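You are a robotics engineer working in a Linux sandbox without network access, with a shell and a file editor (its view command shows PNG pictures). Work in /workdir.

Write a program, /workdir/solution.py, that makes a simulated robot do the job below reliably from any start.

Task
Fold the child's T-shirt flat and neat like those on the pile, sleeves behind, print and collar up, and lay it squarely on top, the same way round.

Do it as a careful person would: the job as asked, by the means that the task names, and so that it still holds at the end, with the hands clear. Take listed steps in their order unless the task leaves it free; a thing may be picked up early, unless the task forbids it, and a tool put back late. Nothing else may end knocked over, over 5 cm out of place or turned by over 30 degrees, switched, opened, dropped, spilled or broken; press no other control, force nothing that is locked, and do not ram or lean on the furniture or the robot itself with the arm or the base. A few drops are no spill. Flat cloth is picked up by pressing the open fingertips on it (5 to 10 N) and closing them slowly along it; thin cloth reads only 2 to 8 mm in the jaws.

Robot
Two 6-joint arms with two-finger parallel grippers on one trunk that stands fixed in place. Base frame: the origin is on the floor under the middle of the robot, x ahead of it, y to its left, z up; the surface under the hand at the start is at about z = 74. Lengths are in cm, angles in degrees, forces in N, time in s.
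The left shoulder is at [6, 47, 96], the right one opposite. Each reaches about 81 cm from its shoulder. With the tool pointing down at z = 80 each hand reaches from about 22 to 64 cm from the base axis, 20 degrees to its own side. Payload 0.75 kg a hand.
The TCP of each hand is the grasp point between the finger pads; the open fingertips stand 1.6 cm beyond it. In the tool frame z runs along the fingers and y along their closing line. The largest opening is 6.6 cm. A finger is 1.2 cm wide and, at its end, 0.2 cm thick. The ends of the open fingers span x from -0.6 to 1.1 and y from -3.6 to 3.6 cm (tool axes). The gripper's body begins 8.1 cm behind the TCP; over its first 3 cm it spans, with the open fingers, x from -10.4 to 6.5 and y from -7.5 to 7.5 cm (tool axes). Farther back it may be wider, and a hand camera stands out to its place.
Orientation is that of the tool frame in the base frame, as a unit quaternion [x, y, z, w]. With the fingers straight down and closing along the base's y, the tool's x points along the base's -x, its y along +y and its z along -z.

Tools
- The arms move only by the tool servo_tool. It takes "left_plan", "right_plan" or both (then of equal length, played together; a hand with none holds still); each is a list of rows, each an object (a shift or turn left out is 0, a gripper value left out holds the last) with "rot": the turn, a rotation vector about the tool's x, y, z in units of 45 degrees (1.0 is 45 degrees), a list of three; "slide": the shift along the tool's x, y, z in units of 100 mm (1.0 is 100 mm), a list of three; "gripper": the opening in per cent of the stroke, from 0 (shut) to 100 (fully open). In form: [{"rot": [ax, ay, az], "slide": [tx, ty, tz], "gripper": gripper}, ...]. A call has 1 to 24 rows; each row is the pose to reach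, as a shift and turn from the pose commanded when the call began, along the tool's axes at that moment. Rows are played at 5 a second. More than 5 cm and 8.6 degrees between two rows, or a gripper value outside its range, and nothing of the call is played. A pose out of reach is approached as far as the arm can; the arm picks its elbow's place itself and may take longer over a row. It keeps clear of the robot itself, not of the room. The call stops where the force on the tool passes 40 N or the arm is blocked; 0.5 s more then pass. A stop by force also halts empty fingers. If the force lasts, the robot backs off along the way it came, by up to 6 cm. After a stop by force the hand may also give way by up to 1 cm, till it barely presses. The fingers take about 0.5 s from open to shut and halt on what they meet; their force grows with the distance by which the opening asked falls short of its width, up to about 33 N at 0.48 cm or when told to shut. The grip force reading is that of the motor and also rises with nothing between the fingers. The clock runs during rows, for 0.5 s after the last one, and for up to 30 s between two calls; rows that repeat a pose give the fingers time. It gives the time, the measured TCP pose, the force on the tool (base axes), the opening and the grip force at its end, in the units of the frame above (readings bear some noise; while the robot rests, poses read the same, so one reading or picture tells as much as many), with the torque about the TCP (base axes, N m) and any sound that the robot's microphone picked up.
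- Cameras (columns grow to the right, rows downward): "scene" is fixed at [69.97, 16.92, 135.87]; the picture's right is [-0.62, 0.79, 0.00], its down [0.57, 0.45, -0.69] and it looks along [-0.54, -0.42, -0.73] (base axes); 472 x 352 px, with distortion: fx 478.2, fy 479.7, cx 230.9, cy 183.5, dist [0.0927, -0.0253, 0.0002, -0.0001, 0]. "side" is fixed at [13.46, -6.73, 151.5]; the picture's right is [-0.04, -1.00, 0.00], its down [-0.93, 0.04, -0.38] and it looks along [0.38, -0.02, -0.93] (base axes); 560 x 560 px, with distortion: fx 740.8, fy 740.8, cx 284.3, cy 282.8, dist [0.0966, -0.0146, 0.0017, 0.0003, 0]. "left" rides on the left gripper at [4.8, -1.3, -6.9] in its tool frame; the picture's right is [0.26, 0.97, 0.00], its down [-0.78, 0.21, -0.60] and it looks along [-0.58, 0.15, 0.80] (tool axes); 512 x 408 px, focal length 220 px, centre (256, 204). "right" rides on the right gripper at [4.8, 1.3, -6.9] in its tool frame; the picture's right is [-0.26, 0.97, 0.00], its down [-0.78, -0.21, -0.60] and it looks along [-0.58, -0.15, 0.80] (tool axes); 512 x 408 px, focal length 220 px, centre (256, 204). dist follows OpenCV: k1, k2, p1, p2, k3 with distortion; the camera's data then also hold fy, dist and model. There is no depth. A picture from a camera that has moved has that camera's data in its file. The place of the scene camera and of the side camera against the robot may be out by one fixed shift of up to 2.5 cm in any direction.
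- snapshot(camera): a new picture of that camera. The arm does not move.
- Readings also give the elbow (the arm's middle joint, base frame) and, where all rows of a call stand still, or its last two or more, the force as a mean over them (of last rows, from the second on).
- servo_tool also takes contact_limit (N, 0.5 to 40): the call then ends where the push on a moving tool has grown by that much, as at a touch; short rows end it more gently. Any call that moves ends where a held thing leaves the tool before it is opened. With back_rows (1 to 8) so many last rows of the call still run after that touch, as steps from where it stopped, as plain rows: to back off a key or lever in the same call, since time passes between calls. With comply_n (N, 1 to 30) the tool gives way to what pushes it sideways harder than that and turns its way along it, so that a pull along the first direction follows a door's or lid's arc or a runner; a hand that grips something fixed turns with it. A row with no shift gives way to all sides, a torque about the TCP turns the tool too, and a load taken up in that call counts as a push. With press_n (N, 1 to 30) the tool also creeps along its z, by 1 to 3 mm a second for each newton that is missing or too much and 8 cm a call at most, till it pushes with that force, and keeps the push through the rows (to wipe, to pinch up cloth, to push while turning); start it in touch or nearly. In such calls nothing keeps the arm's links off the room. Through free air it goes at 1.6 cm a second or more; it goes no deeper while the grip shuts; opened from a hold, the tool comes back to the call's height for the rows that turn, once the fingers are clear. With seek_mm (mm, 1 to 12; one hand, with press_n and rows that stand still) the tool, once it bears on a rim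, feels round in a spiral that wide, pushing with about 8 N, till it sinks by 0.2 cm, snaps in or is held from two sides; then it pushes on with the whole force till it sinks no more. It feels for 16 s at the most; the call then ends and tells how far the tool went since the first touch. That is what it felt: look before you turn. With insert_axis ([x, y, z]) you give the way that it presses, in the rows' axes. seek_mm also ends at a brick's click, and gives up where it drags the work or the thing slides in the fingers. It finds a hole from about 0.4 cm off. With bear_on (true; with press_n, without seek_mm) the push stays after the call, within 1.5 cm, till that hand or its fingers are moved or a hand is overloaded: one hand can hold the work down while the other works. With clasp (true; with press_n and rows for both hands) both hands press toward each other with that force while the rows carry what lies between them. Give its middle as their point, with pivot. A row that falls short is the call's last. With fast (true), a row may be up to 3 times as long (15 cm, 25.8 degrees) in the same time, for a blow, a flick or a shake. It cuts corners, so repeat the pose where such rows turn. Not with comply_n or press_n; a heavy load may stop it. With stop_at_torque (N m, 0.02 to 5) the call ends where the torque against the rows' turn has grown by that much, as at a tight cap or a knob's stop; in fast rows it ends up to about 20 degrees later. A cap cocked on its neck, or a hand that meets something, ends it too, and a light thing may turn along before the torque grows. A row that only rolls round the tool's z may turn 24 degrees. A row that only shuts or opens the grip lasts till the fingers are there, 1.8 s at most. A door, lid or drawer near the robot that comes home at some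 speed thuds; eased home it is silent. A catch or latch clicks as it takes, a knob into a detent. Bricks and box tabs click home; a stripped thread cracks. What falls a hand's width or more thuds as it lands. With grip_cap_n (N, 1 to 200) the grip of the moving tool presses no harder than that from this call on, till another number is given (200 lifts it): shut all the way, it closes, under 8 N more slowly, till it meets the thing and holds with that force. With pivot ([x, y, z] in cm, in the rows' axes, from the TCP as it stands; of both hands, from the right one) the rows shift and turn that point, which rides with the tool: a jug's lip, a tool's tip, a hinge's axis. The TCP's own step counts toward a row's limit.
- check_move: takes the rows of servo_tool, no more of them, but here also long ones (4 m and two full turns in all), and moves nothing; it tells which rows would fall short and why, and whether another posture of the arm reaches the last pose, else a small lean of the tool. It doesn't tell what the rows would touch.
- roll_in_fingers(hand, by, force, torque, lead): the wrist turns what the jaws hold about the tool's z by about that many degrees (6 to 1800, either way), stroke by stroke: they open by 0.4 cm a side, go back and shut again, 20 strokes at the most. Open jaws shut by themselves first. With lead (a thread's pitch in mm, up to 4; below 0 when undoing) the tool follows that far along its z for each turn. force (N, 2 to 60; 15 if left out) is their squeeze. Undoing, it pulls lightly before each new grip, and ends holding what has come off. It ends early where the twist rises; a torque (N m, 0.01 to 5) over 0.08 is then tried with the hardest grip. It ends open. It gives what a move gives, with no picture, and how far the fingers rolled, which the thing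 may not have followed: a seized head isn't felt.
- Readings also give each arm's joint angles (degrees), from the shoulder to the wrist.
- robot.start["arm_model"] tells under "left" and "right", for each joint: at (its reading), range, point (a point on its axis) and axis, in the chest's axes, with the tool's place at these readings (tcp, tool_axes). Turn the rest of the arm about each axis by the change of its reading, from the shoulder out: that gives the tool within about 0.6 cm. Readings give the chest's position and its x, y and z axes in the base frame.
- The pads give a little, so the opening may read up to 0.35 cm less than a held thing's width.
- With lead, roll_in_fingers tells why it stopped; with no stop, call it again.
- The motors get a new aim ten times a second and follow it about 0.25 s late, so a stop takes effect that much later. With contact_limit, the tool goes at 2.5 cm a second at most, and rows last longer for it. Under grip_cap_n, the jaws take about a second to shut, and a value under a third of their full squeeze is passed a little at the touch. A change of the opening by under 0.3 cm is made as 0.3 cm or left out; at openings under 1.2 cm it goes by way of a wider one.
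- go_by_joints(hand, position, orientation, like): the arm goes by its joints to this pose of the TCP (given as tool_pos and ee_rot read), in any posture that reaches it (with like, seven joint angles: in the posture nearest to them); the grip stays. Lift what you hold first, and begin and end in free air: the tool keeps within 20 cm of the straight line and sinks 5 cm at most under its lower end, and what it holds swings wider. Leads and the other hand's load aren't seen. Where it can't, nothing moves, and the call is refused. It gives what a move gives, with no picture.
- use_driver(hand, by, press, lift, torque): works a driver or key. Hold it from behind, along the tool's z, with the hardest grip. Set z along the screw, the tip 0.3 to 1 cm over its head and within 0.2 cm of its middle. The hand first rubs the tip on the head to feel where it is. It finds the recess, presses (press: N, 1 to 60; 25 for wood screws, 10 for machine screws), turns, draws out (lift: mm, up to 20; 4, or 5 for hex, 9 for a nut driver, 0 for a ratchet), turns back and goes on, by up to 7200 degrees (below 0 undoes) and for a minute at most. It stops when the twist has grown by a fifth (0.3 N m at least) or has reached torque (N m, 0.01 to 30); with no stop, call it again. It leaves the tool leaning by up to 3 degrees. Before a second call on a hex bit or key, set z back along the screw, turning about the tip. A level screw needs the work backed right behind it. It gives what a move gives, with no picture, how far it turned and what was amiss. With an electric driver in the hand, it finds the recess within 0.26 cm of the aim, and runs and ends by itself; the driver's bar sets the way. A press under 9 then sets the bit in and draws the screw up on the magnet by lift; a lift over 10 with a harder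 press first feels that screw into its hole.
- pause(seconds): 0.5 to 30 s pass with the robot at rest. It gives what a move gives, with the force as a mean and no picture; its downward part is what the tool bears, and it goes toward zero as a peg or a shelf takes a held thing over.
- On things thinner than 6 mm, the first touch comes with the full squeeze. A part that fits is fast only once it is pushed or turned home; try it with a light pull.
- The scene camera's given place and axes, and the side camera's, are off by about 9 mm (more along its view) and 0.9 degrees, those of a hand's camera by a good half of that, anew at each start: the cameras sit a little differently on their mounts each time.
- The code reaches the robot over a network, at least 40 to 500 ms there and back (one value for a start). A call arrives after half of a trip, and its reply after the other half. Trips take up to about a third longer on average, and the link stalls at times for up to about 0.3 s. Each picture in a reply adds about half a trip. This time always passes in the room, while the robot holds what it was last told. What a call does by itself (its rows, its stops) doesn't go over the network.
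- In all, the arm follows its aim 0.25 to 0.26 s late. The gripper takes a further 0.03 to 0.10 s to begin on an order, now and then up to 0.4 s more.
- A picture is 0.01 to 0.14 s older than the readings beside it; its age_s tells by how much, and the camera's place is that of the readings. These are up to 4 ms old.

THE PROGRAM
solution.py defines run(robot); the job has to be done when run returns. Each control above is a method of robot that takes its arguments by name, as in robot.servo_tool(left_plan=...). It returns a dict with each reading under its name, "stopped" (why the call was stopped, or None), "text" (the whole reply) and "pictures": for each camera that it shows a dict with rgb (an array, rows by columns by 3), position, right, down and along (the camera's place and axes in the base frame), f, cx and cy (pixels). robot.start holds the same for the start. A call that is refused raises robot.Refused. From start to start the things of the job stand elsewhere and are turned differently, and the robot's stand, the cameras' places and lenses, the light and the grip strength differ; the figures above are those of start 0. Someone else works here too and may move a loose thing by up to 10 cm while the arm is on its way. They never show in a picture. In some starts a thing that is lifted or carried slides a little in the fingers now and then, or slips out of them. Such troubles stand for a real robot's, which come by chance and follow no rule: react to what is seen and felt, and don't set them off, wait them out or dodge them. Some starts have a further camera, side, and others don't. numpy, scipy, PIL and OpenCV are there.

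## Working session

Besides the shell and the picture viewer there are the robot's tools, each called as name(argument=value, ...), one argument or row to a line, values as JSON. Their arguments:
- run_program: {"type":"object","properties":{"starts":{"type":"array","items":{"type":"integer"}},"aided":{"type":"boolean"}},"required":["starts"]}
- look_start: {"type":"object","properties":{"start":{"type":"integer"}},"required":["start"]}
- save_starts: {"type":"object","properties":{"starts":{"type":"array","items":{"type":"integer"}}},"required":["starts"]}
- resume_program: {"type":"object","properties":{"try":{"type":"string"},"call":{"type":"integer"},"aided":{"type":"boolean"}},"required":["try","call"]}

Start 0 reads:
time_s: 0.0
left_tool_pos: [34.26, 8.22, 98.15]
left_ee_rot: [0.002, 1.0, 0.007, -0.003]
left_force: [0.3, -0.3, 0.1]
left_torque: [0.06, 0.02, 0.01]
left_grip_width: 6.59
left_grasp_force: 0.0
left_joint angles: [53.9, 25.7, 0.0, 68.7, -0.1, 86.5, 53.7]
left_elbow: [16.8, 32.1, 120.39]
right_tool_pos: [40.25, -25.79, 99.64]
right_ee_rot: [-0.002, 1.0, -0.004, -0.006]
right_force: [-0.3, -0.9, 0.4]
right_torque: [0.0, 0.03, 0.01]
right_grip_width: 6.59
right_grasp_force: 0.0
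right_joint angles: [31.8, 9.9, 0.0, 89.6, -0.1, 81.4, 31.6]
right_elbow: [15.29, -41.2, 124.52]
chest position: [-0.01, 0.0, 96.01]
chest axes: [[1.0, 0.0, 0.0], [0.0, 1.0, 0.0], [0.0, 0.0, 1.0]]
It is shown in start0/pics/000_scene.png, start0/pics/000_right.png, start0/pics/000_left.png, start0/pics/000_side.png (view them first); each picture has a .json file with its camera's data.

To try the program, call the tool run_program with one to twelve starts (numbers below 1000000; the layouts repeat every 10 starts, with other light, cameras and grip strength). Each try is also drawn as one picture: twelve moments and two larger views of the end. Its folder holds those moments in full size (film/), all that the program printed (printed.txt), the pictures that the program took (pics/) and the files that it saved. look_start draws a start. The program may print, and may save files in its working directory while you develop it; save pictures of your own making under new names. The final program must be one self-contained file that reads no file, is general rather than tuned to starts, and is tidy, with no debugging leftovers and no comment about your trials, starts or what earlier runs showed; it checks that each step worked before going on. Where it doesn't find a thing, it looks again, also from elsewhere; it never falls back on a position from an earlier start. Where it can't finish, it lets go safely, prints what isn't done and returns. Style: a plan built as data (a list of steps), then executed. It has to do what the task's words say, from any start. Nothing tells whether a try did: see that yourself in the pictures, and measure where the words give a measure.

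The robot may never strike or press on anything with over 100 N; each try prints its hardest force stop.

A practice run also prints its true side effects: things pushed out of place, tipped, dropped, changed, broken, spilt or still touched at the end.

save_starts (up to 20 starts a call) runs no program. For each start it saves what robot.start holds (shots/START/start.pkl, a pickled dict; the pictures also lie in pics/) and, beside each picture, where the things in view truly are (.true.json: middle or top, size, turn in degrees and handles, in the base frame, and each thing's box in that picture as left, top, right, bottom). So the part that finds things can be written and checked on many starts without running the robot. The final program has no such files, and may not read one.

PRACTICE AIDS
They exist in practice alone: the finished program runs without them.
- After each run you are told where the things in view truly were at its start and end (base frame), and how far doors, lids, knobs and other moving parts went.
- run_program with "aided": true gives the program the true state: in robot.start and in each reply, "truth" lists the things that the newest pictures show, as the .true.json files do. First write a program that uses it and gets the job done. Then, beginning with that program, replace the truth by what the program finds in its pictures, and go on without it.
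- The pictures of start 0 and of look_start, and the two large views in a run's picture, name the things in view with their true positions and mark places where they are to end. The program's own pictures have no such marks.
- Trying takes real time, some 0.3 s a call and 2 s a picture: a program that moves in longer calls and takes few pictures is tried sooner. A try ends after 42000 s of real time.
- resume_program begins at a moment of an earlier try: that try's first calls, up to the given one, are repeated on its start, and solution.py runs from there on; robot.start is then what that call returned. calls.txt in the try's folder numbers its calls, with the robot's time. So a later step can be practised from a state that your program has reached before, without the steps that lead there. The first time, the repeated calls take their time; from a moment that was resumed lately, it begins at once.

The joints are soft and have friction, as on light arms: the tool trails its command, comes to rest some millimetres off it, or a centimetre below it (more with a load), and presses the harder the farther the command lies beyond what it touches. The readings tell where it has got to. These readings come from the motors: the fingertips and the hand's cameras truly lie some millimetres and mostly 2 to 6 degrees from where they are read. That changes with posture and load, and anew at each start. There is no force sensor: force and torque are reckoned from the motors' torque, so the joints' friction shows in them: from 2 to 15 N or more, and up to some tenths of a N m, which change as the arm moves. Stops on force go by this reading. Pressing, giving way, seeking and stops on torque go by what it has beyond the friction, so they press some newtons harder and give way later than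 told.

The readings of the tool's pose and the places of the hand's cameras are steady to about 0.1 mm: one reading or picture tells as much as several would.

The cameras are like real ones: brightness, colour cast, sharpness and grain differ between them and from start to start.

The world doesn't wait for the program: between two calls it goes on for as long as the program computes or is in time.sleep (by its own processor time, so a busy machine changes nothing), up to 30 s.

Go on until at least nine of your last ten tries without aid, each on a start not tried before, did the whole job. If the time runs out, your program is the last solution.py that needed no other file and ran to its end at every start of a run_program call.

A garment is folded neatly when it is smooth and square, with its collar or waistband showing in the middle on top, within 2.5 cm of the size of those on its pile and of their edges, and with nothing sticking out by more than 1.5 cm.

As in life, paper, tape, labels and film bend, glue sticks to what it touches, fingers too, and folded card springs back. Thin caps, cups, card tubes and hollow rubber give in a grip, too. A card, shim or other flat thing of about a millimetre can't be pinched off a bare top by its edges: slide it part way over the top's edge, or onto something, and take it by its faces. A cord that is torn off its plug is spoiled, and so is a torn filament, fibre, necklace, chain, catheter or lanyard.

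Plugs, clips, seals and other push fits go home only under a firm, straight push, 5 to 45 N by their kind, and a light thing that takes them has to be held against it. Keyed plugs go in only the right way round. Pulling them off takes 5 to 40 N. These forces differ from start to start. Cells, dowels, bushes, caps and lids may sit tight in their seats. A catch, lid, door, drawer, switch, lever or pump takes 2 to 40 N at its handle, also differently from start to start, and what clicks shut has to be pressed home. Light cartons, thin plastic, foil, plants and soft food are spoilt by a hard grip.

```bash
cd /workdir; ls -laR . | head -50; cat start0/pics/*.json; nproc; free -g; python3 -c "import sys, numpy, scipy, cv2, PIL; print(sys.version, numpy.__version__, scipy.__version__, cv2.__version__, PIL.__version__)"; pip list 2>/dev/null
```

```text
.:
total 16
drwxr-xr-x  4 agent agent 4096 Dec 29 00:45 .
drwxr-xr-x 22 root  root  4096 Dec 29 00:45 ..
drwxr-xr-x  2 agent agent 4096 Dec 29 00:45 pics
drwxr-xr-x  3 agent agent 4096 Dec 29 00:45 start0

./pics:
total 8
drwxr-xr-x 2 agent agent 4096 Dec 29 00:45 .
drwxr-xr-x 4 agent agent 4096 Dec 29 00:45 ..

./start0:
total 12
drwxr-xr-x 3 agent agent 4096 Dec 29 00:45 .
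drwxr-xr-x 4 agent agent 4096 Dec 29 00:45 ..
drwxr-xr-x 2 agent agent 4096 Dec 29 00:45 pics

./start0/pics:
total 1320
drwxr-xr-x 2 agent agent   4096 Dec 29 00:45 .
drwxr-xr-x 3 agent agent   4096 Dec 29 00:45 ..
-rw-r--r-- 1 agent agent    194 Jan  1  1970 000_left.json
-rw-r--r-- 1 agent agent 318897 Jan  1  1970 000_left.png
-rw-r--r-- 1 agent agent    199 Jan  1  1970 000_right.json
-rw-r--r-- 1 agent agent 322416 Jan  1  1970 000_right.png
-rw-r--r-- 1 agent agent    275 Jan  1  1970 000_scene.json
-rw-r--r-- 1 agent agent 276340 Jan  1  1970 000_scene.png
-rw-r--r-- 1 agent agent    272 Jan  1  1970 000_side.json
-rw-r--r-- 1 agent agent 403042 Jan  1  1970 000_side.png
{"position": [29.46, 6.9, 105.12], "right": [-0.2521, 0.9676, 0.0151], "down": [0.7808, 0.1942, 0.5938], "along": [0.5717, 0.1616, -0.8044], "f": 220.5, "cx": 256.0, "cy": 204.0, "age_s": 0.052}{"position": [35.55, -24.44, 106.62], "right": [0.2531, 0.9674, -0.0114], "down": [0.7829, -0.1978, 0.5899], "along": [0.5684, -0.1582, -0.8074], "f": 220.5, "cx": 256.0, "cy": 204.0, "age_s": 0.041}{"position": [69.97, 16.92, 135.87], "right": [-0.6152, 0.7884, 0.0], "down": [0.5734, 0.4474, -0.6864], "along": [-0.5411, -0.4222, -0.7273], "f": 478.2, "cx": 230.9, "cy": 183.5, "fy": 479.7, "dist": [0.0927, -0.0253, 0.0002, -0.0001, 0], "model": "radial", "age_s": 0.029}{"position": [13.46, -6.73, 151.5], "right": [-0.043, -0.9991, 0.0], "down": [-0.9256, 0.0398, -0.3764], "along": [0.376, -0.0162, -0.9265], "f": 740.8, "cx": 284.3, "cy": 282.8, "fy": 740.8, "dist": [0.0966, -0.0146, 0.0017, 0.0003, 0], "model": "radial", "age_s": 0.032}2
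               total        used        free      shared  buff/cache   available
Mem:               3           0           3           0           0           3
Swap:              0           0           0
3.13.15 (main, Aug  5 2026, 12:25:43) [GCC 15.3.0] 2.3.5 1.16.1 4.12.0 12.3.0
```

View /workdir/start0/pics/000_scene.png

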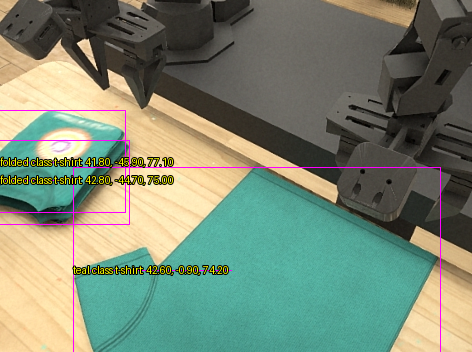

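View /workdir/start0/pics/000_side.png

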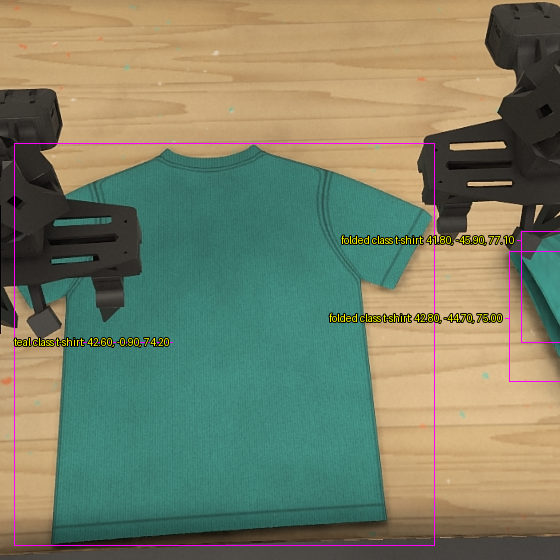

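View /workdir/start0/pics/000_left.png

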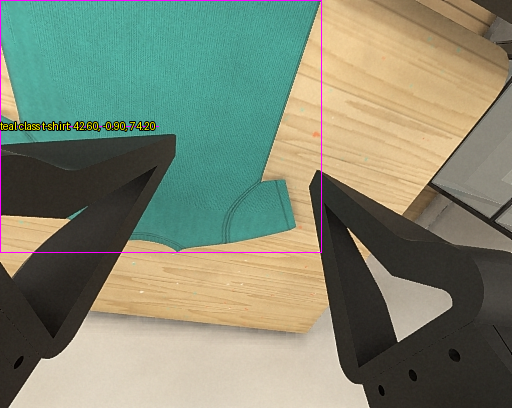

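View /workdir/start0/pics/000_right.png

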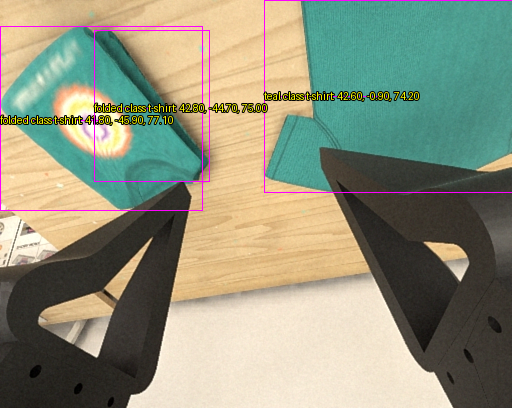

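save_starts(
  starts=[0,1,2,3,4,5,6,7,8,9,10,11,12,13,14,15,16,17,18,19],
)

```text
shots/0: start.pkl, pics/000_scene.true.json, pics/000_right.true.json, pics/000_left.true.json, pics/000_side.true.json
shots/1: start.pkl, pics/000_scene.true.json, pics/000_right.true.json, pics/000_left.true.json, pics/000_side.true.json
shots/2: start.pkl, pics/000_scene.true.json, pics/000_right.true.json, pics/000_left.true.json, pics/000_side.true.json
shots/3: start.pkl, pics/000_scene.true.json, pics/000_right.true.json, pics/000_left.true.json, pics/000_side.true.json
shots/4: start.pkl, pics/000_scene.true.json, pics/000_right.true.json, pics/000_left.true.json, pics/000_side.true.json
shots/5: start.pkl, pics/000_scene.true.json, pics/000_right.true.json, pics/000_left.true.json, pics/000_side.true.json
shots/6: start.pkl, pics/000_scene.true.json, pics/000_right.true.json, pics/000_left.true.json, pics/000_side.true.json
shots/7: start.pkl, pics/000_scene.true.json, pics/000_right.true.json, pics/000_left.true.json, pics/000_side.true.json
shots/8: start.pkl, pics/000_scene.true.json, pics/000_right.true.json, pics/000_left.true.json, pics/000_side.true.json
shots/9: start.pkl, pics/000_scene.true.json, pics/000_right.true.json, pics/000_left.true.json, pics/000_side.true.json
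shots/10: start.pkl, pics/000_scene.true.json, pics/000_right.true.json, pics/000_left.true.json, pics/000_side.true.json
shots/11: start.pkl, pics/000_scene.true.json, pics/000_right.true.json, pics/000_left.true.json, pics/000_side.true.json
shots/12: start.pkl, pics/000_scene.true.json, pics/000_right.true.json, pics/000_left.true.json, pics/000_side.true.json
shots/13: start.pkl, pics/000_scene.true.json, pics/000_right.true.json, pics/000_left.true.json, pics/000_side.true.json
shots/14: start.pkl, pics/000_scene.true.json, pics/000_right.true.json, pics/000_left.true.json, pics/000_side.true.json
shots/15: start.pkl, pics/000_scene.true.json, pics/000_right.true.json, pics/000_left.true.json, pics/000_side.true.json
shots/16: start.pkl, pics/000_scene.true.json, pics/000_right.true.json, pics/000_left.true.json, pics/000_side.true.json
shots/17: start.pkl, pics/000_scene.true.json, pics/000_right.true.json, pics/000_left.true.json, pics/000_side.true.json
shots/18: start.pkl, pics/000_scene.true.json, pics/000_right.true.json, pics/000_left.true.json, pics/000_side.true.json
shots/19: start.pkl, pics/000_scene.true.json, pics/000_right.true.json, pics/000_left.true.json, pics/000_side.true.json
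```

```bash
cd /workdir; ls shots/0 shots/0/pics; cat shots/0/pics/*.true.json; echo; python3 -c "
import pickle, numpy as np, pprint
d=pickle.load(open('shots/0/start.pkl','rb'))
for k,v in d.items():
    if k=='pictures':
        for c,p in v.items():
            print(c,{a:(b if a!='rgb' else b.shape) for a,b in p.items()})
    else: print(k, ':', v)
"
```

```text
shots/0:
pics
start.pkl

shots/0/pics:
000_left.json
000_left.png
000_left.true.json
000_right.json
000_right.png
000_right.true.json
000_scene.json
000_scene.png
000_scene.true.json
000_side.json
000_side.png
000_side.true.json
{"time_s": 0.0, "things": [{"name": "teal class t-shirt", "centre": [42.6, -0.9, 74.2], "corners": [[19.0, 15.1, 74.2], [20.0, -18.2, 74.2], [54.8, -25.8, 74.3], [53.3, 24.7, 74.3]], "top_z": 75.0, "own_corners": [[20.0, -18.2, 74.2], [19.0, 15.1, 74.2], [53.3, 24.7, 74.3], [54.8, -25.8, 74.3]], "lies_open": 1.0, "neck": [62.9, -0.3, 74.2], "box": [0, 0, 321, 252]}, {"name": "folded class t-shirt", "centre": [41.8, -45.9, 77.1], "size": [18.9, 22.9, 2.1], "yaw": -74.0, "tilt": 0, "foot_top_z": [76.1, 78.2]}, {"name": "folded class t-shirt", "centre": [42.8, -44.7, 75.0], "size": [18.9, 22.9, 2.1], "yaw": -77.0, "tilt": 0, "foot_top_z": [73.8, 76.2]}]}{"time_s": 0.0, "things": [{"name": "teal class t-shirt", "centre": [42.6, -0.9, 74.2], "corners": [[19.0, 15.1, 74.2], [20.0, -18.2, 74.2], [54.8, -25.8, 74.3], [53.3, 24.7, 74.3]], "top_z": 75.0, "own_corners": [[20.0, -18.2, 74.2], [19.0, 15.1, 74.2], [53.3, 24.7, 74.3], [54.8, -25.8, 74.3]], "lies_open": 1.0, "neck": [62.9, -0.3, 74.2], "box": [264, 0, 512, 192]}, {"name": "folded class t-shirt", "centre": [41.8, -45.9, 77.1], "size": [18.9, 22.9, 2.1], "yaw": -74.0, "tilt": 0, "foot_top_z": [76.1, 78.2], "box": [0, 26, 202, 210]},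 {"name": "folded class t-shirt", "centre": [42.8, -44.7, 75.0], "size": [18.9, 22.9, 2.1], "yaw": -77.0, "tilt": 0, "foot_top_z": [73.8, 76.2], "box": [94, 30, 209, 181]}]}{"time_s": 0.0, "things": [{"name": "teal class t-shirt", "centre": [42.6, -0.9, 74.2], "corners": [[19.0, 15.1, 74.2], [20.0, -18.2, 74.2], [54.8, -25.8, 74.3], [53.3, 24.7, 74.3]], "top_z": 75.0, "own_corners": [[20.0, -18.2, 74.2], [19.0, 15.1, 74.2], [53.3, 24.7, 74.3], [54.8, -25.8, 74.3]], "lies_open": 1.0, "neck": [62.9, -0.3, 74.2], "box": [73, 167, 440, 370]}, {"name": "folded class t-shirt", "centre": [41.8, -45.9, 77.1], "size": [18.9, 22.9, 2.1], "yaw": -74.0, "tilt": 0, "foot_top_z": [76.1, 78.2], "box": [-19, 110, 125, 212]}, {"name": "folded class t-shirt", "centre": [42.8, -44.7, 75.0], "size": [18.9, 22.9, 2.1], "yaw": -77.0, "tilt": 0, "foot_top_z": [73.8, 76.2], "box": [-18, 140, 129, 224]}]}{"time_s": 0.0, "things": [{"name": "teal class t-shirt", "centre": [42.6, -0.9, 74.2], "corners": [[19.0, 15.1, 74.2], [20.0, -18.2, 74.2], [54.8, -25.8, 74.3], [53.3, 24.7, 74.3]], "top_z": 75.0, "own_corners": [[20.0, -18.2, 74.2], [19.0, 15.1, 74.2], [53.3, 24.7, 74.3], [54.8, -25.8, 74.3]], "lies_open": 1.0, "neck": [62.9, -0.3, 74.2], "box": [14, 143, 434, 545]}, {"name": "folded class t-shirt", "centre": [41.8, -45.9, 77.1], "size": [18.9, 22.9, 2.1], "yaw": -74.0, "tilt": 0, "foot_top_z": [76.1, 78.2], "box": [521, 231, 569, 342]}, {"name": "folded class t-shirt", "centre": [42.8, -44.7, 75.0], "size": [18.9, 22.9, 2.1], "yaw": -77.0, "tilt": 0, "foot_top_z": [73.8, 76.2], "box": [509, 251, 569, 381]}]}
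stopped : None
text : time_s: 0.0
left_tool_pos: [34.26, 8.22, 98.15]
left_ee_rot: [0.002, 1.0, 0.007, -0.003]
left_force: [0.3, -0.3, 0.1]
left_torque: [0.06, 0.02, 0.01]
left_grip_width: 6.59
left_grasp_force: 0.0
left_joint angles: [53.9, 25.7, 0.0, 68.7, -0.1, 86.5, 53.7]
left_elbow: [16.8, 32.1, 120.39]
right_tool_pos: [40.25, -25.79, 99.64]
right_ee_rot: [-0.002, 1.0, -0.004, -0.006]
right_force: [-0.3, -0.9, 0.4]
right_torque: [0.0, 0.03, 0.01]
right_grip_width: 6.59
right_grasp_force: 0.0
right_joint angles: [31.8, 9.9, 0.0, 89.6, -0.1, 81.4, 31.6]
right_elbow: [15.29, -41.2, 124.52]
chest position: [-0.01, 0.0, 96.01]
chest axes: [[1.0, 0.0, 0.0], [0.0, 1.0, 0.0], [0.0, 0.0, 1.0]]
time_s : 0.0
left_tool_pos : [34.26, 8.22, 98.15]
left_ee_rot : [0.002, 1.0, 0.007, -0.003]
left_force : [0.3, -0.3, 0.1]
left_torque : [0.06, 0.02, 0.01]
left_grip_width : 6.59
left_grasp_force : 0.0
left_joint angles : [53.9, 25.7, 0.0, 68.7, -0.1, 86.5, 53.7]
left_elbow : [16.8, 32.1, 120.39]
right_tool_pos : [40.25, -25.79, 99.64]
right_ee_rot : [-0.002, 1.0, -0.004, -0.006]
right_force : [-0.3, -0.9, 0.4]
right_torque : [0.0, 0.03, 0.01]
right_grip_width : 6.59
right_grasp_force : 0.0
right_joint angles : [31.8, 9.9, 0.0, 89.6, -0.1, 81.4, 31.6]
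right_elbow : [15.29, -41.2, 124.52]
chest position : [-0.01, 0.0, 96.01]
chest axes : [[1.0, 0.0, 0.0], [0.0, 1.0, 0.0], [0.0, 0.0, 1.0]]
scene {'position': array([ 69.97,  16.92, 135.87]), 'right': array([-0.6152,  0.7884,  0.    ]), 'down': array([ 0.5734,  0.4474, -0.6864]), 'along': array([-0.5411, -0.4222, -0.7273]), 'f': 478.2, 'cx': 230.9, 'cy': 183.5, 'fy': 479.7, 'dist': array([ 0.0927, -0.0253,  0.0002, -0.0001,  0.    ]), 'model': 'radial', 'age_s': 0.029, 'rgb': (352, 472, 3)}
right {'position': array([ 35.55, -24.44, 106.62]), 'right': array([ 0.2531,  0.9674, -0.0114]), 'down': array([ 0.7829, -0.1978,  0.5899]), 'along': array([ 0.5684, -0.1582, -0.8074]), 'f': 220.5, 'cx': 256.0, 'cy': 204.0, 'age_s': 0.041, 'rgb': (408, 512, 3)}
left {'position': array([ 29.46,   6.9 , 105.12]), 'right': array([-0.2521,  0.9676,  0.0151]), 'down': array([0.7808, 0.1942, 0.5938]), 'along': array([ 0.5717,  0.1616, -0.8044]), 'f': 220.5, 'cx': 256.0, 'cy': 204.0, 'age_s': 0.052, 'rgb': (408, 512, 3)}
side {'position': array([ 13.46,  -6.73, 151.5 ]), 'right': array([-0.043 , -0.9991,  0.    ]), 'down': array([-0.9256,  0.0398, -0.3764]), 'along': array([ 0.376 , -0.0162, -0.9265]), 'f': 740.8, 'cx': 284.3, 'cy': 282.8, 'fy': 740.8, 'dist': array([ 0.0966, -0.0146,  0.0017,  0.0003,  0.    ]), 'model': 'radial', 'age_s': 0.032, 'rgb': (560, 560, 3)}
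arm_model : {'left': {'at': [53.94, 25.72, 0.01, 68.73, -0.06, 86.47, 53.68], 'range': [[-175.0, 175.0], [-104.0, 70.0], [0.0, 0.0], [2.0, 178.0], [-175.0, 175.0], [-105.0, 126.0], [-175.0, 175.0]], 'point': [[6.0, 47.0, -4.8], [6.0, 47.0, 0.0], [6.0, 47.0, 0.0], [16.82, 32.14, 24.44], [28.56, 16.02, 22.89], [34.42, 7.96, 22.12], [34.33, 8.1, 11.65]], 'axis': [[0.0, 0.0, -1.0], [0.8084, 0.5886, 0.0], [0.0, 0.0, 0.0], [0.8084, 0.5886, 0.0], [-0.5868, 0.806, 0.0775], [0.8085, 0.5885, 0.001], [0.0086, -0.0136, 0.9999]], 'slides': [False, False, False, False, False, False, False], 'tcp': [34.26, 8.23, 2.15], 'tool_axes': [[-1.0, 0.0039, 0.0078], [0.004, 0.9999, 0.0135], [-0.0078, 0.0135, -0.9999]]}, 'right': {'at': [31.82, 9.85, 0.0, 89.58, -0.06, 81.45, 31.6], 'range': [[-175.0, 175.0], [-104.0, 70.0], [0.0, 0.0], [2.0, 178.0], [-175.0, 175.0], [-105.0, 126.0], [-175.0, 175.0]], 'point': [[6.0, -47.0, -4.81], [6.0, -47.0, 0.0], [6.0, -47.0, 0.0], [15.35, -41.2, 28.54], [32.11, -30.8, 25.26], [40.5, -25.6, 23.62], [40.36, -25.69, 13.15]], 'axis': [[0.0, 0.0, 1.0], [-0.5272, 0.8497, 0.0], [0.0, 0.0, 0.0], [-0.5272, 0.8497, 0.0], [0.8383, 0.5201, -0.1639], [-0.5273, 0.8497, -0.001], [-0.0126, -0.009, -0.9999]], 'slides': [False, False, False, False, False, False, False], 'tcp': [40.25, -25.78, 3.65], 'tool_axes': [[-0.9999, -0.003, 0.0118], [-0.0031, 1.0, -0.0089], [-0.0118, -0.009, -0.9999]]}}
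```

```bash
cd /workdir; python3 -c "
import pickle, json, numpy as np
from PIL import Image
for s in range(20):
    d=pickle.load(open(f'shots/{s}/start.pkl','rb'))
    seen={}
    for c in ['scene','left','right','side']:
        try: t=json.load(open(f'shots/{s}/pics/000_{c}.true.json'))
        except: continue
        for th in t['things']:
            th.pop('box',None)
            seen[json.dumps(th)]=1
    print('==',s,[k for k in d if k in ('scene','side','left','right')], d['left_tool_pos'], d['right_tool_pos'], d['chest position'], d['arm_model']['left']['point'][1])
    print('  scene',d['scene']['position'],d['scene']['along'],d['scene']['f'],d['scene']['rgb'].shape, 'side',d['side']['position'],d['side']['along'],d['side']['f'],d['side']['rgb'].shape)
    for k in seen: print('  ',k)
"

```

```text
== 0 [] [34.26, 8.22, 98.15] [40.25, -25.79, 99.64] [-0.01, 0.0, 96.01] [6.0, 47.0, 0.0]Traceback (most recent call last):
  File "<string>", line 14, in <module>
    print('  scene',d['scene']['position'],d['scene']['along'],d['scene']['f'],d['scene']['rgb'].shape, 'side',d['side']['position'],d['side']['along'],d['side']['f'],d['side']['rgb'].shape)
                    ~^^^^^^^^^
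KeyError: 'scene'
```

```bash
cd /workdir; mkdir -p v; python3 -c "
import pickle, numpy as np
from PIL import Image, ImageDraw
for g in range(4):
    W=Image.new('RGB',(1600,5*320))
    for i in range(5):
        s=g*5+i
        d=pickle.load(open(f'shots/{s}/start.pkl','rb'))
        for j,c in enumerate(['scene','side','left','right']):
            if c in d:
                im=Image.fromarray(d[c]['rgb']); im.thumbnail((400,320)); W.paste(im,(j*400,i*320))
        ImageDraw.Draw(W).text((2,i*320+2),str(s),fill='red')
    W.save(f'v/starts{g}.png')
"

```

```text
(no output)
```

```bash
cd /workdir; python3 -c "
import pickle, json, numpy as np
from PIL import Image
for s in range(20):
    d=pickle.load(open(f'shots/{s}/start.pkl','rb'))
    p=d['pictures']
    seen={}
    for c in ['scene','left','right','side']:
        try: t=json.load(open(f'shots/{s}/pics/000_{c}.true.json'))
        except: continue
        for th in t['things']:
            th.pop('box',None); th.pop('corners',None)
            seen[json.dumps(th)]=1
    print('==',s,list(p), d['left_tool_pos'], d['right_tool_pos'], d['chest position'], d['arm_model']['left']['point'][1])
    for c in ['scene','side']:
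        if c in p: print('  ',c,p[c]['position'],p[c]['along'],p[c]['f'],p[c]['rgb'].shape)
    for k in seen: print('  ',k)
"
python3 -c "
import pickle, numpy as np
from PIL import Image, ImageDraw
for g in range(4):
    W=Image.new('RGB',(1600,5*320))
    for i in range(5):
        s=g*5+i
        d=pickle.load(open(f'shots/{s}/start.pkl','rb'))['pictures']
        for j,c in enumerate(['scene','side','left','right']):
            if c in d:
                im=Image.fromarray(d[c]['rgb']); im.thumbnail((400,320)); W.paste(im,(j*400,i*320))
        ImageDraw.Draw(W).text((2,i*320+2),str(s),fill='red')
    W.save(f'v/starts{g}.png')
"

```

```text
== 0 ['scene', 'right', 'left', 'side'] [34.26, 8.22, 98.15] [40.25, -25.79, 99.64] [-0.01, 0.0, 96.01] [6.0, 47.0, 0.0]
   scene [ 69.97  16.92 135.87] [-0.5411 -0.4222 -0.7273] 478.2 (352, 472, 3)
   side [ 13.46  -6.73 151.5 ] [ 0.376  -0.0162 -0.9265] 740.8 (560, 560, 3)
   {"name": "teal class t-shirt", "centre": [42.6, -0.9, 74.2], "top_z": 75.0, "own_corners": [[20.0, -18.2, 74.2], [19.0, 15.1, 74.2], [53.3, 24.7, 74.3], [54.8, -25.8, 74.3]], "lies_open": 1.0, "neck": [62.9, -0.3, 74.2]}
   {"name": "folded class t-shirt", "centre": [41.8, -45.9, 77.1], "size": [18.9, 22.9, 2.1], "yaw": -74.0, "tilt": 0, "foot_top_z": [76.1, 78.2]}
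   {"name": "folded class t-shirt", "centre": [42.8, -44.7, 75.0], "size": [18.9, 22.9, 2.1], "yaw": -77.0, "tilt": 0, "foot_top_z": [73.8, 76.2]}
== 1 ['scene', 'right', 'left', 'side'] [42.3, 25.15, 97.08] [27.82, -7.38, 104.17] [-0.01, 0.01, 96.01] [6.0, 47.0, 0.0]
   scene [ 73.34 -13.12 134.09] [-0.6426  0.3539 -0.6796] 478.2 (352, 472, 3)
   side [ 15.79   6.11 151.71] [ 0.309   0.1221 -0.9432] 740.8 (560, 560, 3)
   {"name": "teal class t-shirt", "centre": [42.3, 14.7, 74.2], "top_z": 74.9, "own_corners": [[19.4, -2.3, 74.2], [18.9, 31.0, 74.2], [53.3, 40.1, 74.2], [54.2, -10.3, 74.3]], "lies_open": 1.0, "neck": [62.6, 15.0, 74.2]}
   {"name": "folded class t-shirt", "centre": [45.2, -32.6, 77.1], "size": [18.9, 22.9, 2.1], "yaw": -118.0, "tilt": 0, "foot_top_z": [76.1, 78.2]}
   {"name": "folded class t-shirt", "centre": [46.1, -32.3, 75.0], "size": [18.9, 22.9, 2.1], "yaw": -121.0, "tilt": 0, "foot_top_z": [73.8, 76.2]}
== 2 ['scene', 'right', 'left', 'side'] [35.65, 21.73, 100.81] [34.73, -5.86, 99.0] [-0.01, -0.01, 96.0] [6.0, 47.0, 0.0]
   scene [ 65.55  35.67 139.24] [-0.493  -0.4322 -0.7551] 478.2 (352, 472, 3)
   side [ 15.1   11.82 152.1 ] [ 0.3567 -0.0676 -0.9318] 740.8 (560, 560, 3)
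   {"name": "teal class t-shirt", "centre": [48.4, 10.5, 74.2], "top_z": 74.8, "own_corners": [[26.3, -7.4, 74.2], [24.3, 25.8, 74.2], [58.4, 36.4, 74.3], [61.3, -14.0, 74.3]], "lies_open": 1.0, "neck": [68.7, 11.7, 74.2]}
   {"name": "folded class t-shirt", "centre": [43.3, -32.3, 77.1], "size": [18.9, 22.9, 2.1], "yaw": -106.0, "tilt": 0, "foot_top_z": [76.1, 78.2]}
   {"name": "folded class t-shirt", "centre": [44.3, -32.2, 75.0], "size": [18.9, 22.9, 2.1], "yaw": -109.0, "tilt": 0, "foot_top_z": [73.8, 76.2]}
== 3 ['scene', 'right', 'left', 'side'] [34.35, 23.74, 98.79] [33.96, -9.47, 100.85] [0.02, -0.0, 96.01] [6.0, 47.0, 0.0]
   scene [ 61.17  40.3  136.52] [-0.4626 -0.5397 -0.7034] 478.2 (352, 472, 3)
   side [ -6.48  19.85 182.88] [ 0.4142 -0.1286 -0.9011] 740.8 (560, 560, 3)
   {"name": "teal class t-shirt", "centre": [45.1, 9.2, 74.2], "top_z": 74.8, "own_corners": [[24.0, -10.0, 74.2], [20.2, 23.1, 74.2], [53.7, 35.5, 74.3], [59.3, -14.6, 74.3]], "lies_open": 1.0, "neck": [65.3, 11.4, 74.2]}
   {"name": "folded class t-shirt", "centre": [41.5, -40.5, 77.1], "size": [18.9, 22.9, 2.1], "yaw": -104.0, "tilt": 0, "foot_top_z": [76.1, 78.2]}
   {"name": "folded class t-shirt", "centre": [42.5, -40.6, 75.0], "size": [18.9, 22.9, 2.1], "yaw": -107.0, "tilt": 0, "foot_top_z": [73.8, 76.2]}
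== 4 ['scene', 'right', 'left', 'side'] [40.48, 25.0, 98.53] [34.83, -4.91, 97.34] [0.01, -0.01, 96.01] [6.0, 47.0, 0.0]
   scene [ 69.9   -4.33 141.68] [-0.5496  0.2619 -0.7934] 478.2 (352, 472, 3)
   side [ 2.0320e+01 -1.0000e-01  1.8859e+02] [ 0.1535  0.0801 -0.9849] 740.8 (560, 560, 3)
   {"name": "teal class t-shirt", "centre": [47.2, 14.1, 74.2], "top_z": 74.8, "own_corners": [[27.6, -6.6, 74.2], [21.3, 26.1, 74.2], [53.7, 41.1, 74.3], [63.2, -8.5, 74.3]], "lies_open": 1.0, "neck": [67.1, 18.0, 74.2]}
   {"name": "folded class t-shirt", "centre": [48.2, -34.6, 77.1], "size": [18.9, 22.9, 2.1], "yaw": -62.0, "tilt": 0, "foot_top_z": [76.1, 78.2]}
   {"name": "folded class t-shirt", "centre": [48.8, -34.2, 75.0], "size": [18.9, 22.9, 2.1], "yaw": -65.0, "tilt": 0, "foot_top_z": [73.8, 76.2]}
== 5 ['scene', 'right', 'left', 'side'] [28.71, 2.64, 104.41] [35.56, -21.83, 104.01] [0.01, 0.0, 96.0] [6.0, 47.0, 0.0]
   scene [ 71.89 -33.15 134.71] [-0.6297  0.357  -0.6899] 478.2 (352, 472, 3)
   side [ 26.02  -5.16 153.71] [ 0.1515 -0.0494 -0.9872] 740.8 (560, 560, 3)
   {"name": "teal class t-shirt", "centre": [43.8, -12.1, 74.2], "top_z": 74.8, "own_corners": [[22.1, -30.6, 74.2], [19.4, 2.5, 74.2], [53.2, 13.9, 74.3], [57.3, -36.4, 74.3]], "lies_open": 1.0, "neck": [64.0, -10.5, 74.2]}
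== 6 ['scene', 'right', 'left', 'side'] [28.48, 4.48, 105.52] [37.93, -32.86, 107.35] [-0.01, 0.0, 95.99] [6.0, 47.0, 0.0]
   scene [ 37.67  68.84 149.35] [-0.0913 -0.827  -0.5547] 478.2 (352, 472, 3)
   side [  9.31  -8.66 154.4 ] [ 0.3422 -0.0714 -0.9369] 723.9 (560, 560, 3)
   {"name": "teal class t-shirt", "centre": [46.0, -8.2, 74.2], "top_z": 74.8, "own_corners": [[23.5, -25.7, 74.2], [22.3, 7.6, 74.2], [56.6, 17.5, 74.3], [58.4, -33.0, 74.3]], "lies_open": 1.0, "neck": [66.3, -7.4, 74.2]}
   {"name": "folded class t-shirt", "centre": [38.8, -52.4, 77.1], "size": [18.9, 22.9, 2.1], "yaw": -70.0, "tilt": 0, "foot_top_z": [76.1, 78.2]}
   {"name": "folded class t-shirt", "centre": [39.6, -51.4, 75.0], "size": [18.9, 22.9, 2.1], "yaw": -73.0, "tilt": 0, "foot_top_z": [73.8, 76.2]}
== 7 ['scene', 'right', 'left', 'side'] [34.14, 8.48, 102.82] [38.89, -22.07, 98.15] [0.02, -0.01, 96.0] [6.0, 47.0, 0.0]
   scene [ 57.12  32.34 132.71] [-0.4474 -0.5848 -0.6766] 478.2 (352, 472, 3)
   side [ 12.98 -12.4  152.81] [ 0.2916  0.1691 -0.9415] 740.8 (560, 560, 3)
   {"name": "teal class t-shirt", "centre": [42.8, -4.4, 74.2], "top_z": 74.8, "own_corners": [[20.8, -22.5, 74.2], [18.6, 10.7, 74.2], [52.6, 21.6, 74.3], [55.9, -28.8, 74.3]], "lies_open": 1.0, "neck": [63.0, -3.0, 74.2]}
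   {"name": "folded class t-shirt", "centre": [43.7, -50.4, 77.1], "size": [18.9, 22.9, 2.1], "yaw": -65.0, "tilt": 0, "foot_top_z": [76.1, 78.2]}
   {"name": "folded class t-shirt", "centre": [44.4, -49.8, 75.0], "size": [18.9, 22.9, 2.1], "yaw": -68.0, "tilt": 0, "foot_top_z": [73.8, 76.2]}
== 8 ['scene', 'right', 'left', 'side'] [41.1, 30.86, 103.99] [28.08, -6.3, 105.74] [0.0, 0.0, 95.99] [6.0, 47.0, 0.0]
   scene [ 72.04  55.27 123.15] [-0.5684 -0.6697 -0.4779] 478.2 (352, 472, 3)
   side [ 20.31  22.94 154.6 ] [ 0.3116 -0.1686 -0.9351] 723.9 (560, 560, 3)
   {"name": "teal class t-shirt", "centre": [48.7, 9.4, 74.2], "top_z": 74.9, "own_corners": [[22.2, -1.1, 74.2], [30.2, 31.2, 74.2], [65.9, 31.2, 74.3], [53.8, -17.8, 74.3]], "lies_open": 1.0, "neck": [68.4, 4.6, 74.2]}
   {"name": "folded class t-shirt", "centre": [42.3, -28.5, 77.1], "size": [18.9, 22.9, 2.1], "yaw": -91.0, "tilt": 0, "foot_top_z": [76.1, 78.2]}
   {"name": "folded class t-shirt", "centre": [43.3, -28.3, 75.0], "size": [18.9, 22.9, 2.1], "yaw": -94.0, "tilt": 0, "foot_top_z": [73.8, 76.2]}
== 9 ['scene', 'right', 'left', 'side'] [37.96, 17.24, 98.35] [28.04, -6.42, 94.58] [-0.0, -0.03, 95.99] [6.0, 47.0, 0.0]
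   scene [ -3.86  50.29 121.83] [ 0.543  -0.7359 -0.4045] 478.2 (352, 472, 3)
   side [ 39.86  -7.06 153.01] [-0.1871  0.1768 -0.9663] 740.8 (560, 560, 3)
   {"name": "teal class t-shirt", "centre": [43.3, 3.6, 74.2], "top_z": 74.8, "own_corners": [[20.5, -13.4, 74.2], [19.9, 19.9, 74.2], [54.4, 29.0, 74.3], [55.2, -21.4, 74.3]], "lies_open": 1.0, "neck": [63.6, 4.0, 74.2]}
   {"name": "folded class t-shirt", "centre": [39.6, -35.3, 77.1], "size": [18.9, 22.9, 2.1], "yaw": -72.0, "tilt": 0, "foot_top_z": [76.1, 78.2]}
   {"name": "folded class t-shirt", "centre": [40.5, -34.2, 75.0], "size": [18.9, 22.9, 2.1], "yaw": -75.0, "tilt": 0, "foot_top_z": [73.8, 76.2]}
== 10 ['scene', 'right', 'left', 'side'] [34.42, 7.48, 100.04] [34.15, -24.05, 104.56] [0.01, 0.0, 95.99] [6.0, 47.0, 0.0]
   scene [ -6.57 -42.4  125.92] [ 0.679   0.5765 -0.4545] 478.2 (352, 472, 3)
   side [  1.     9.25 182.69] [ 0.3611 -0.1787 -0.9153] 740.8 (560, 560, 3)
   {"name": "teal class t-shirt", "centre": [42.6, -0.9, 74.2], "top_z": 75.0, "own_corners": [[20.0, -18.2, 74.2], [19.0, 15.1, 74.2], [53.3, 24.7, 74.3], [54.8, -25.7, 74.3]], "lies_open": 1.0, "neck": [62.9, -0.3, 74.2]}
   {"name": "folded class t-shirt", "centre": [41.9, -45.9, 77.1], "size": [18.9, 22.9, 2.1], "yaw": -74.0, "tilt": 0, "foot_top_z": [76.1, 78.2]}
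   {"name": "folded class t-shirt", "centre": [42.8, -44.7, 75.0], "size": [18.9, 22.9, 2.1], "yaw": -77.0, "tilt": 0, "foot_top_z": [73.8, 76.2]}
== 11 ['scene', 'right', 'left', 'side'] [44.05, 35.25, 98.96] [34.2, -8.2, 98.29] [-0.01, 0.0, 96.0] [6.0, 47.0, 0.0]
   scene [ 72.57  13.22 145.36] [-0.5996  0.0259 -0.7999] 478.2 (352, 472, 3)
   side [ 14.4    6.9  155.26] [ 0.3269  0.0769 -0.9419] 707.1 (560, 560, 3)
   {"name": "teal class t-shirt", "centre": [42.3, 14.7, 74.2], "top_z": 74.9, "own_corners": [[19.4, -2.3, 74.2], [18.9, 31.0, 74.2], [53.3, 40.1, 74.2], [54.2, -10.3, 74.3]], "lies_open": 1.0, "neck": [62.6, 15.0, 74.2]}
   {"name": "folded class t-shirt", "centre": [45.2, -32.6, 77.1], "size": [18.9, 22.9, 2.1], "yaw": -118.0, "tilt": 0, "foot_top_z": [76.1, 78.2]}
   {"name": "folded class t-shirt", "centre": [46.1, -32.3, 75.0], "size": [18.9, 22.9, 2.1], "yaw": -121.0, "tilt": 0, "foot_top_z": [73.8, 76.2]}
== 12 ['scene', 'right', 'left', 'side'] [31.86, 27.1, 106.45] [35.03, -3.73, 99.44] [-0.0, 0.02, 95.99] [6.0, 47.0, 0.0]
   scene [ 60.84  56.45 127.25] [-0.4216 -0.7043 -0.5711] 478.2 (352, 472, 3)
   side [ 15.66  11.29 152.24] [ 0.3369  0.0202 -0.9413] 740.8 (560, 560, 3)
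   {"name": "teal class t-shirt", "centre": [48.4, 10.5, 74.2], "top_z": 74.8, "own_corners": [[26.3, -7.4, 74.2], [24.3, 25.8, 74.2], [58.4, 36.4, 74.3], [61.3, -14.0, 74.3]], "lies_open": 1.0, "neck": [68.7, 11.7, 74.2]}
   {"name": "folded class t-shirt", "centre": [43.3, -32.3, 77.1], "size": [18.9, 22.9, 2.1], "yaw": -106.0, "tilt": 0, "foot_top_z": [76.1, 78.2]}
   {"name": "folded class t-shirt", "centre": [44.3, -32.2, 75.0], "size": [18.9, 22.9, 2.1], "yaw": -109.0, "tilt": 0, "foot_top_z": [73.8, 76.2]}
== 13 ['scene', 'right', 'left', 'side'] [32.14, 14.66, 102.0] [32.83, -12.91, 99.68] [0.01, 0.01, 96.0] [6.0, 47.0, 0.0]
   scene [ 69.13  78.53 141.45] [-0.3974 -0.7475 -0.5323] 478.2 (352, 472, 3)
   side [ 43.75  -0.53 155.69] [-0.2428  0.074  -0.9672] 740.8 (560, 560, 3)
   {"name": "teal class t-shirt", "centre": [45.1, 9.2, 74.2], "top_z": 74.8, "own_corners": [[24.0, -10.0, 74.2], [20.2, 23.1, 74.2], [53.7, 35.5, 74.3], [59.3, -14.6, 74.3]], "lies_open": 1.0, "neck": [65.3, 11.4, 74.2]}
   {"name": "folded class t-shirt", "centre": [41.5, -40.5, 77.1], "size": [18.9, 22.9, 2.1], "yaw": -104.0, "tilt": 0, "foot_top_z": [76.1, 78.2]}
   {"name": "folded class t-shirt", "centre": [42.5, -40.6, 75.0], "size": [18.9, 22.9, 2.1], "yaw": -107.0, "tilt": 0, "foot_top_z": [73.8, 76.2]}
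== 14 ['scene', 'right', 'left', 'side'] [36.36, 20.55, 102.3] [34.93, -4.88, 103.1] [-0.01, 0.02, 95.99] [6.0, 47.0, 0.0]
   scene [ 72.04 -51.37 161.21] [-0.3943  0.5987 -0.6972] 478.2 (352, 472, 3)
   side [ 54.11   6.75 152.18] [-0.3429  0.0127 -0.9393] 740.8 (560, 560, 3)
   {"name": "teal class t-shirt", "centre": [47.2, 14.1, 74.2], "top_z": 74.8, "own_corners": [[27.6, -6.6, 74.2], [21.3, 26.1, 74.2], [53.7, 41.1, 74.3], [63.2, -8.5, 74.3]], "lies_open": 1.0, "neck": [67.1, 18.0, 74.2]}
   {"name": "folded class t-shirt", "centre": [48.2, -34.6, 77.1], "size": [18.9, 22.9, 2.1], "yaw": -62.0, "tilt": 0, "foot_top_z": [76.1, 78.2]}
   {"name": "folded class t-shirt", "centre": [48.8, -34.2, 75.0], "size": [18.9, 22.9, 2.1], "yaw": -65.0, "tilt": 0, "foot_top_z": [73.8, 76.2]}
== 15 ['scene', 'right', 'left', 'side'] [34.26, 8.28, 101.08] [46.26, -34.28, 101.85] [-0.0, 0.0, 96.01] [6.0, 47.0, 0.0]
   scene [ 72.92 -48.42 134.21] [-0.5655  0.5489 -0.6156] 478.2 (352, 472, 3)
   side [ 26.62 -14.53 159.25] [ 0.1149 -0.0583 -0.9917] 738.2 (560, 560, 3)
   {"name": "teal class t-shirt", "centre": [43.8, -12.1, 74.2], "top_z": 74.8, "own_corners": [[22.1, -30.6, 74.2], [19.4, 2.5, 74.2], [53.2, 13.9, 74.3], [57.3, -36.4, 74.3]], "lies_open": 1.0, "neck": [64.0, -10.5, 74.2]}
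   {"name": "folded class t-shirt", "centre": [51.1, -56.3, 77.1], "size": [18.9, 22.9, 2.1], "yaw": -106.0, "tilt": 0, "foot_top_z": [76.1, 78.2]}
   {"name": "folded class t-shirt", "centre": [52.1, -56.2, 75.0], "size": [18.9, 22.9, 2.1], "yaw": -108.0, "tilt": 0, "foot_top_z": [73.8, 76.2]}
== 16 ['scene', 'right', 'left', 'side'] [34.61, 6.7, 102.34] [37.46, -27.83, 106.1] [-0.0, -0.01, 95.99] [6.0, 47.0, 0.0]
   scene [ 12.58  22.46 144.04] [ 0.3375 -0.5893 -0.734 ] 478.2 (352, 472, 3)
   side [ 42.82 -10.78 190.43] [-0.1394  0.0443 -0.9892] 740.8 (560, 560, 3)
   {"name": "teal class t-shirt", "centre": [46.0, -8.2, 74.2], "top_z": 74.8, "own_corners": [[23.5, -25.7, 74.2], [22.3, 7.6, 74.2], [56.6, 17.5, 74.3], [58.4, -33.0, 74.3]], "lies_open": 1.0, "neck": [66.3, -7.4, 74.2]}
   {"name": "folded class t-shirt", "centre": [38.8, -52.4, 77.1], "size": [18.9, 22.9, 2.1], "yaw": -70.0, "tilt": 0, "foot_top_z": [76.1, 78.2]}
   {"name": "folded class t-shirt", "centre": [39.6, -51.4, 75.0], "size": [18.9, 22.9, 2.1], "yaw": -73.0, "tilt": 0, "foot_top_z": [73.8, 76.2]}
== 17 ['scene', 'right', 'left', 'side'] [33.76, 9.94, 97.53] [31.39, -16.19, 106.85] [-0.01, 0.01, 96.0] [6.0, 47.0, 0.0]
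   scene [ 68.47 -11.95 140.12] [-0.6202  0.1356 -0.7727] 478.2 (352, 472, 3)
   side [  5.84   4.03 150.27] [ 0.4303 -0.1255 -0.8939] 740.8 (560, 560, 3)
   {"name": "teal class t-shirt", "centre": [42.8, -4.4, 74.2], "top_z": 74.8, "own_corners": [[20.8, -22.5, 74.2], [18.6, 10.7, 74.2], [52.6, 21.6, 74.3], [55.9, -28.8, 74.3]], "lies_open": 1.0, "neck": [63.0, -3.0, 74.2]}
== 18 ['scene', 'right', 'left', 'side'] [44.56, 31.85, 100.06] [34.27, -8.03, 100.74] [0.0, 0.01, 96.0] [6.0, 47.0, 0.0]
   scene [ 65.69  45.49 137.81] [-0.4688 -0.5475 -0.6932] 478.2 (352, 472, 3)
   side [ 32.13  -0.16 155.7 ] [ 0.0253  0.1436 -0.9893] 740.8 (560, 560, 3)
   {"name": "teal class t-shirt", "centre": [48.7, 9.5, 74.2], "top_z": 74.9, "own_corners": [[22.2, -1.1, 74.2], [30.2, 31.2, 74.2], [65.9, 31.2, 74.3], [53.8, -17.8, 74.3]], "lies_open": 1.0, "neck": [68.4, 4.6, 74.2]}
   {"name": "folded class t-shirt", "centre": [42.3, -28.4, 77.1], "size": [18.9, 22.9, 2.1], "yaw": -91.0, "tilt": 0, "foot_top_z": [76.1, 78.2]}
   {"name": "folded class t-shirt", "centre": [43.3, -28.3, 75.0], "size": [18.9, 22.9, 2.1], "yaw": -94.0, "tilt": 0, "foot_top_z": [73.8, 76.2]}
== 19 ['scene', 'right', 'left', 'side'] [39.23, 26.3, 104.22] [33.29, -11.53, 102.0] [0.0, 0.01, 96.0] [6.0, 47.0, 0.0]
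   scene [-11.74  42.4  130.46] [ 0.6999 -0.5196 -0.4901] 478.2 (352, 472, 3)
   side [ 11.36  -9.66 153.41] [ 0.3666  0.229  -0.9017] 740.8 (560, 560, 3)
   {"name": "teal class t-shirt", "centre": [43.3, 3.6, 74.2], "top_z": 74.8, "own_corners": [[20.5, -13.4, 74.2], [19.9, 19.9, 74.2], [54.3, 29.1, 74.3], [55.2, -21.4, 74.3]], "lies_open": 1.0, "neck": [63.6, 4.0, 74.2]}
   {"name": "folded class t-shirt", "centre": [39.6, -35.3, 77.1], "size": [18.9, 22.9, 2.1], "yaw": -72.0, "tilt": 0, "foot_top_z": [76.1, 78.2]}
   {"name": "folded class t-shirt", "centre": [40.6, -34.2, 75.0], "size": [18.9, 22.9, 2.1], "yaw": -75.0, "tilt": 0, "foot_top_z": [73.8, 76.2]}
```

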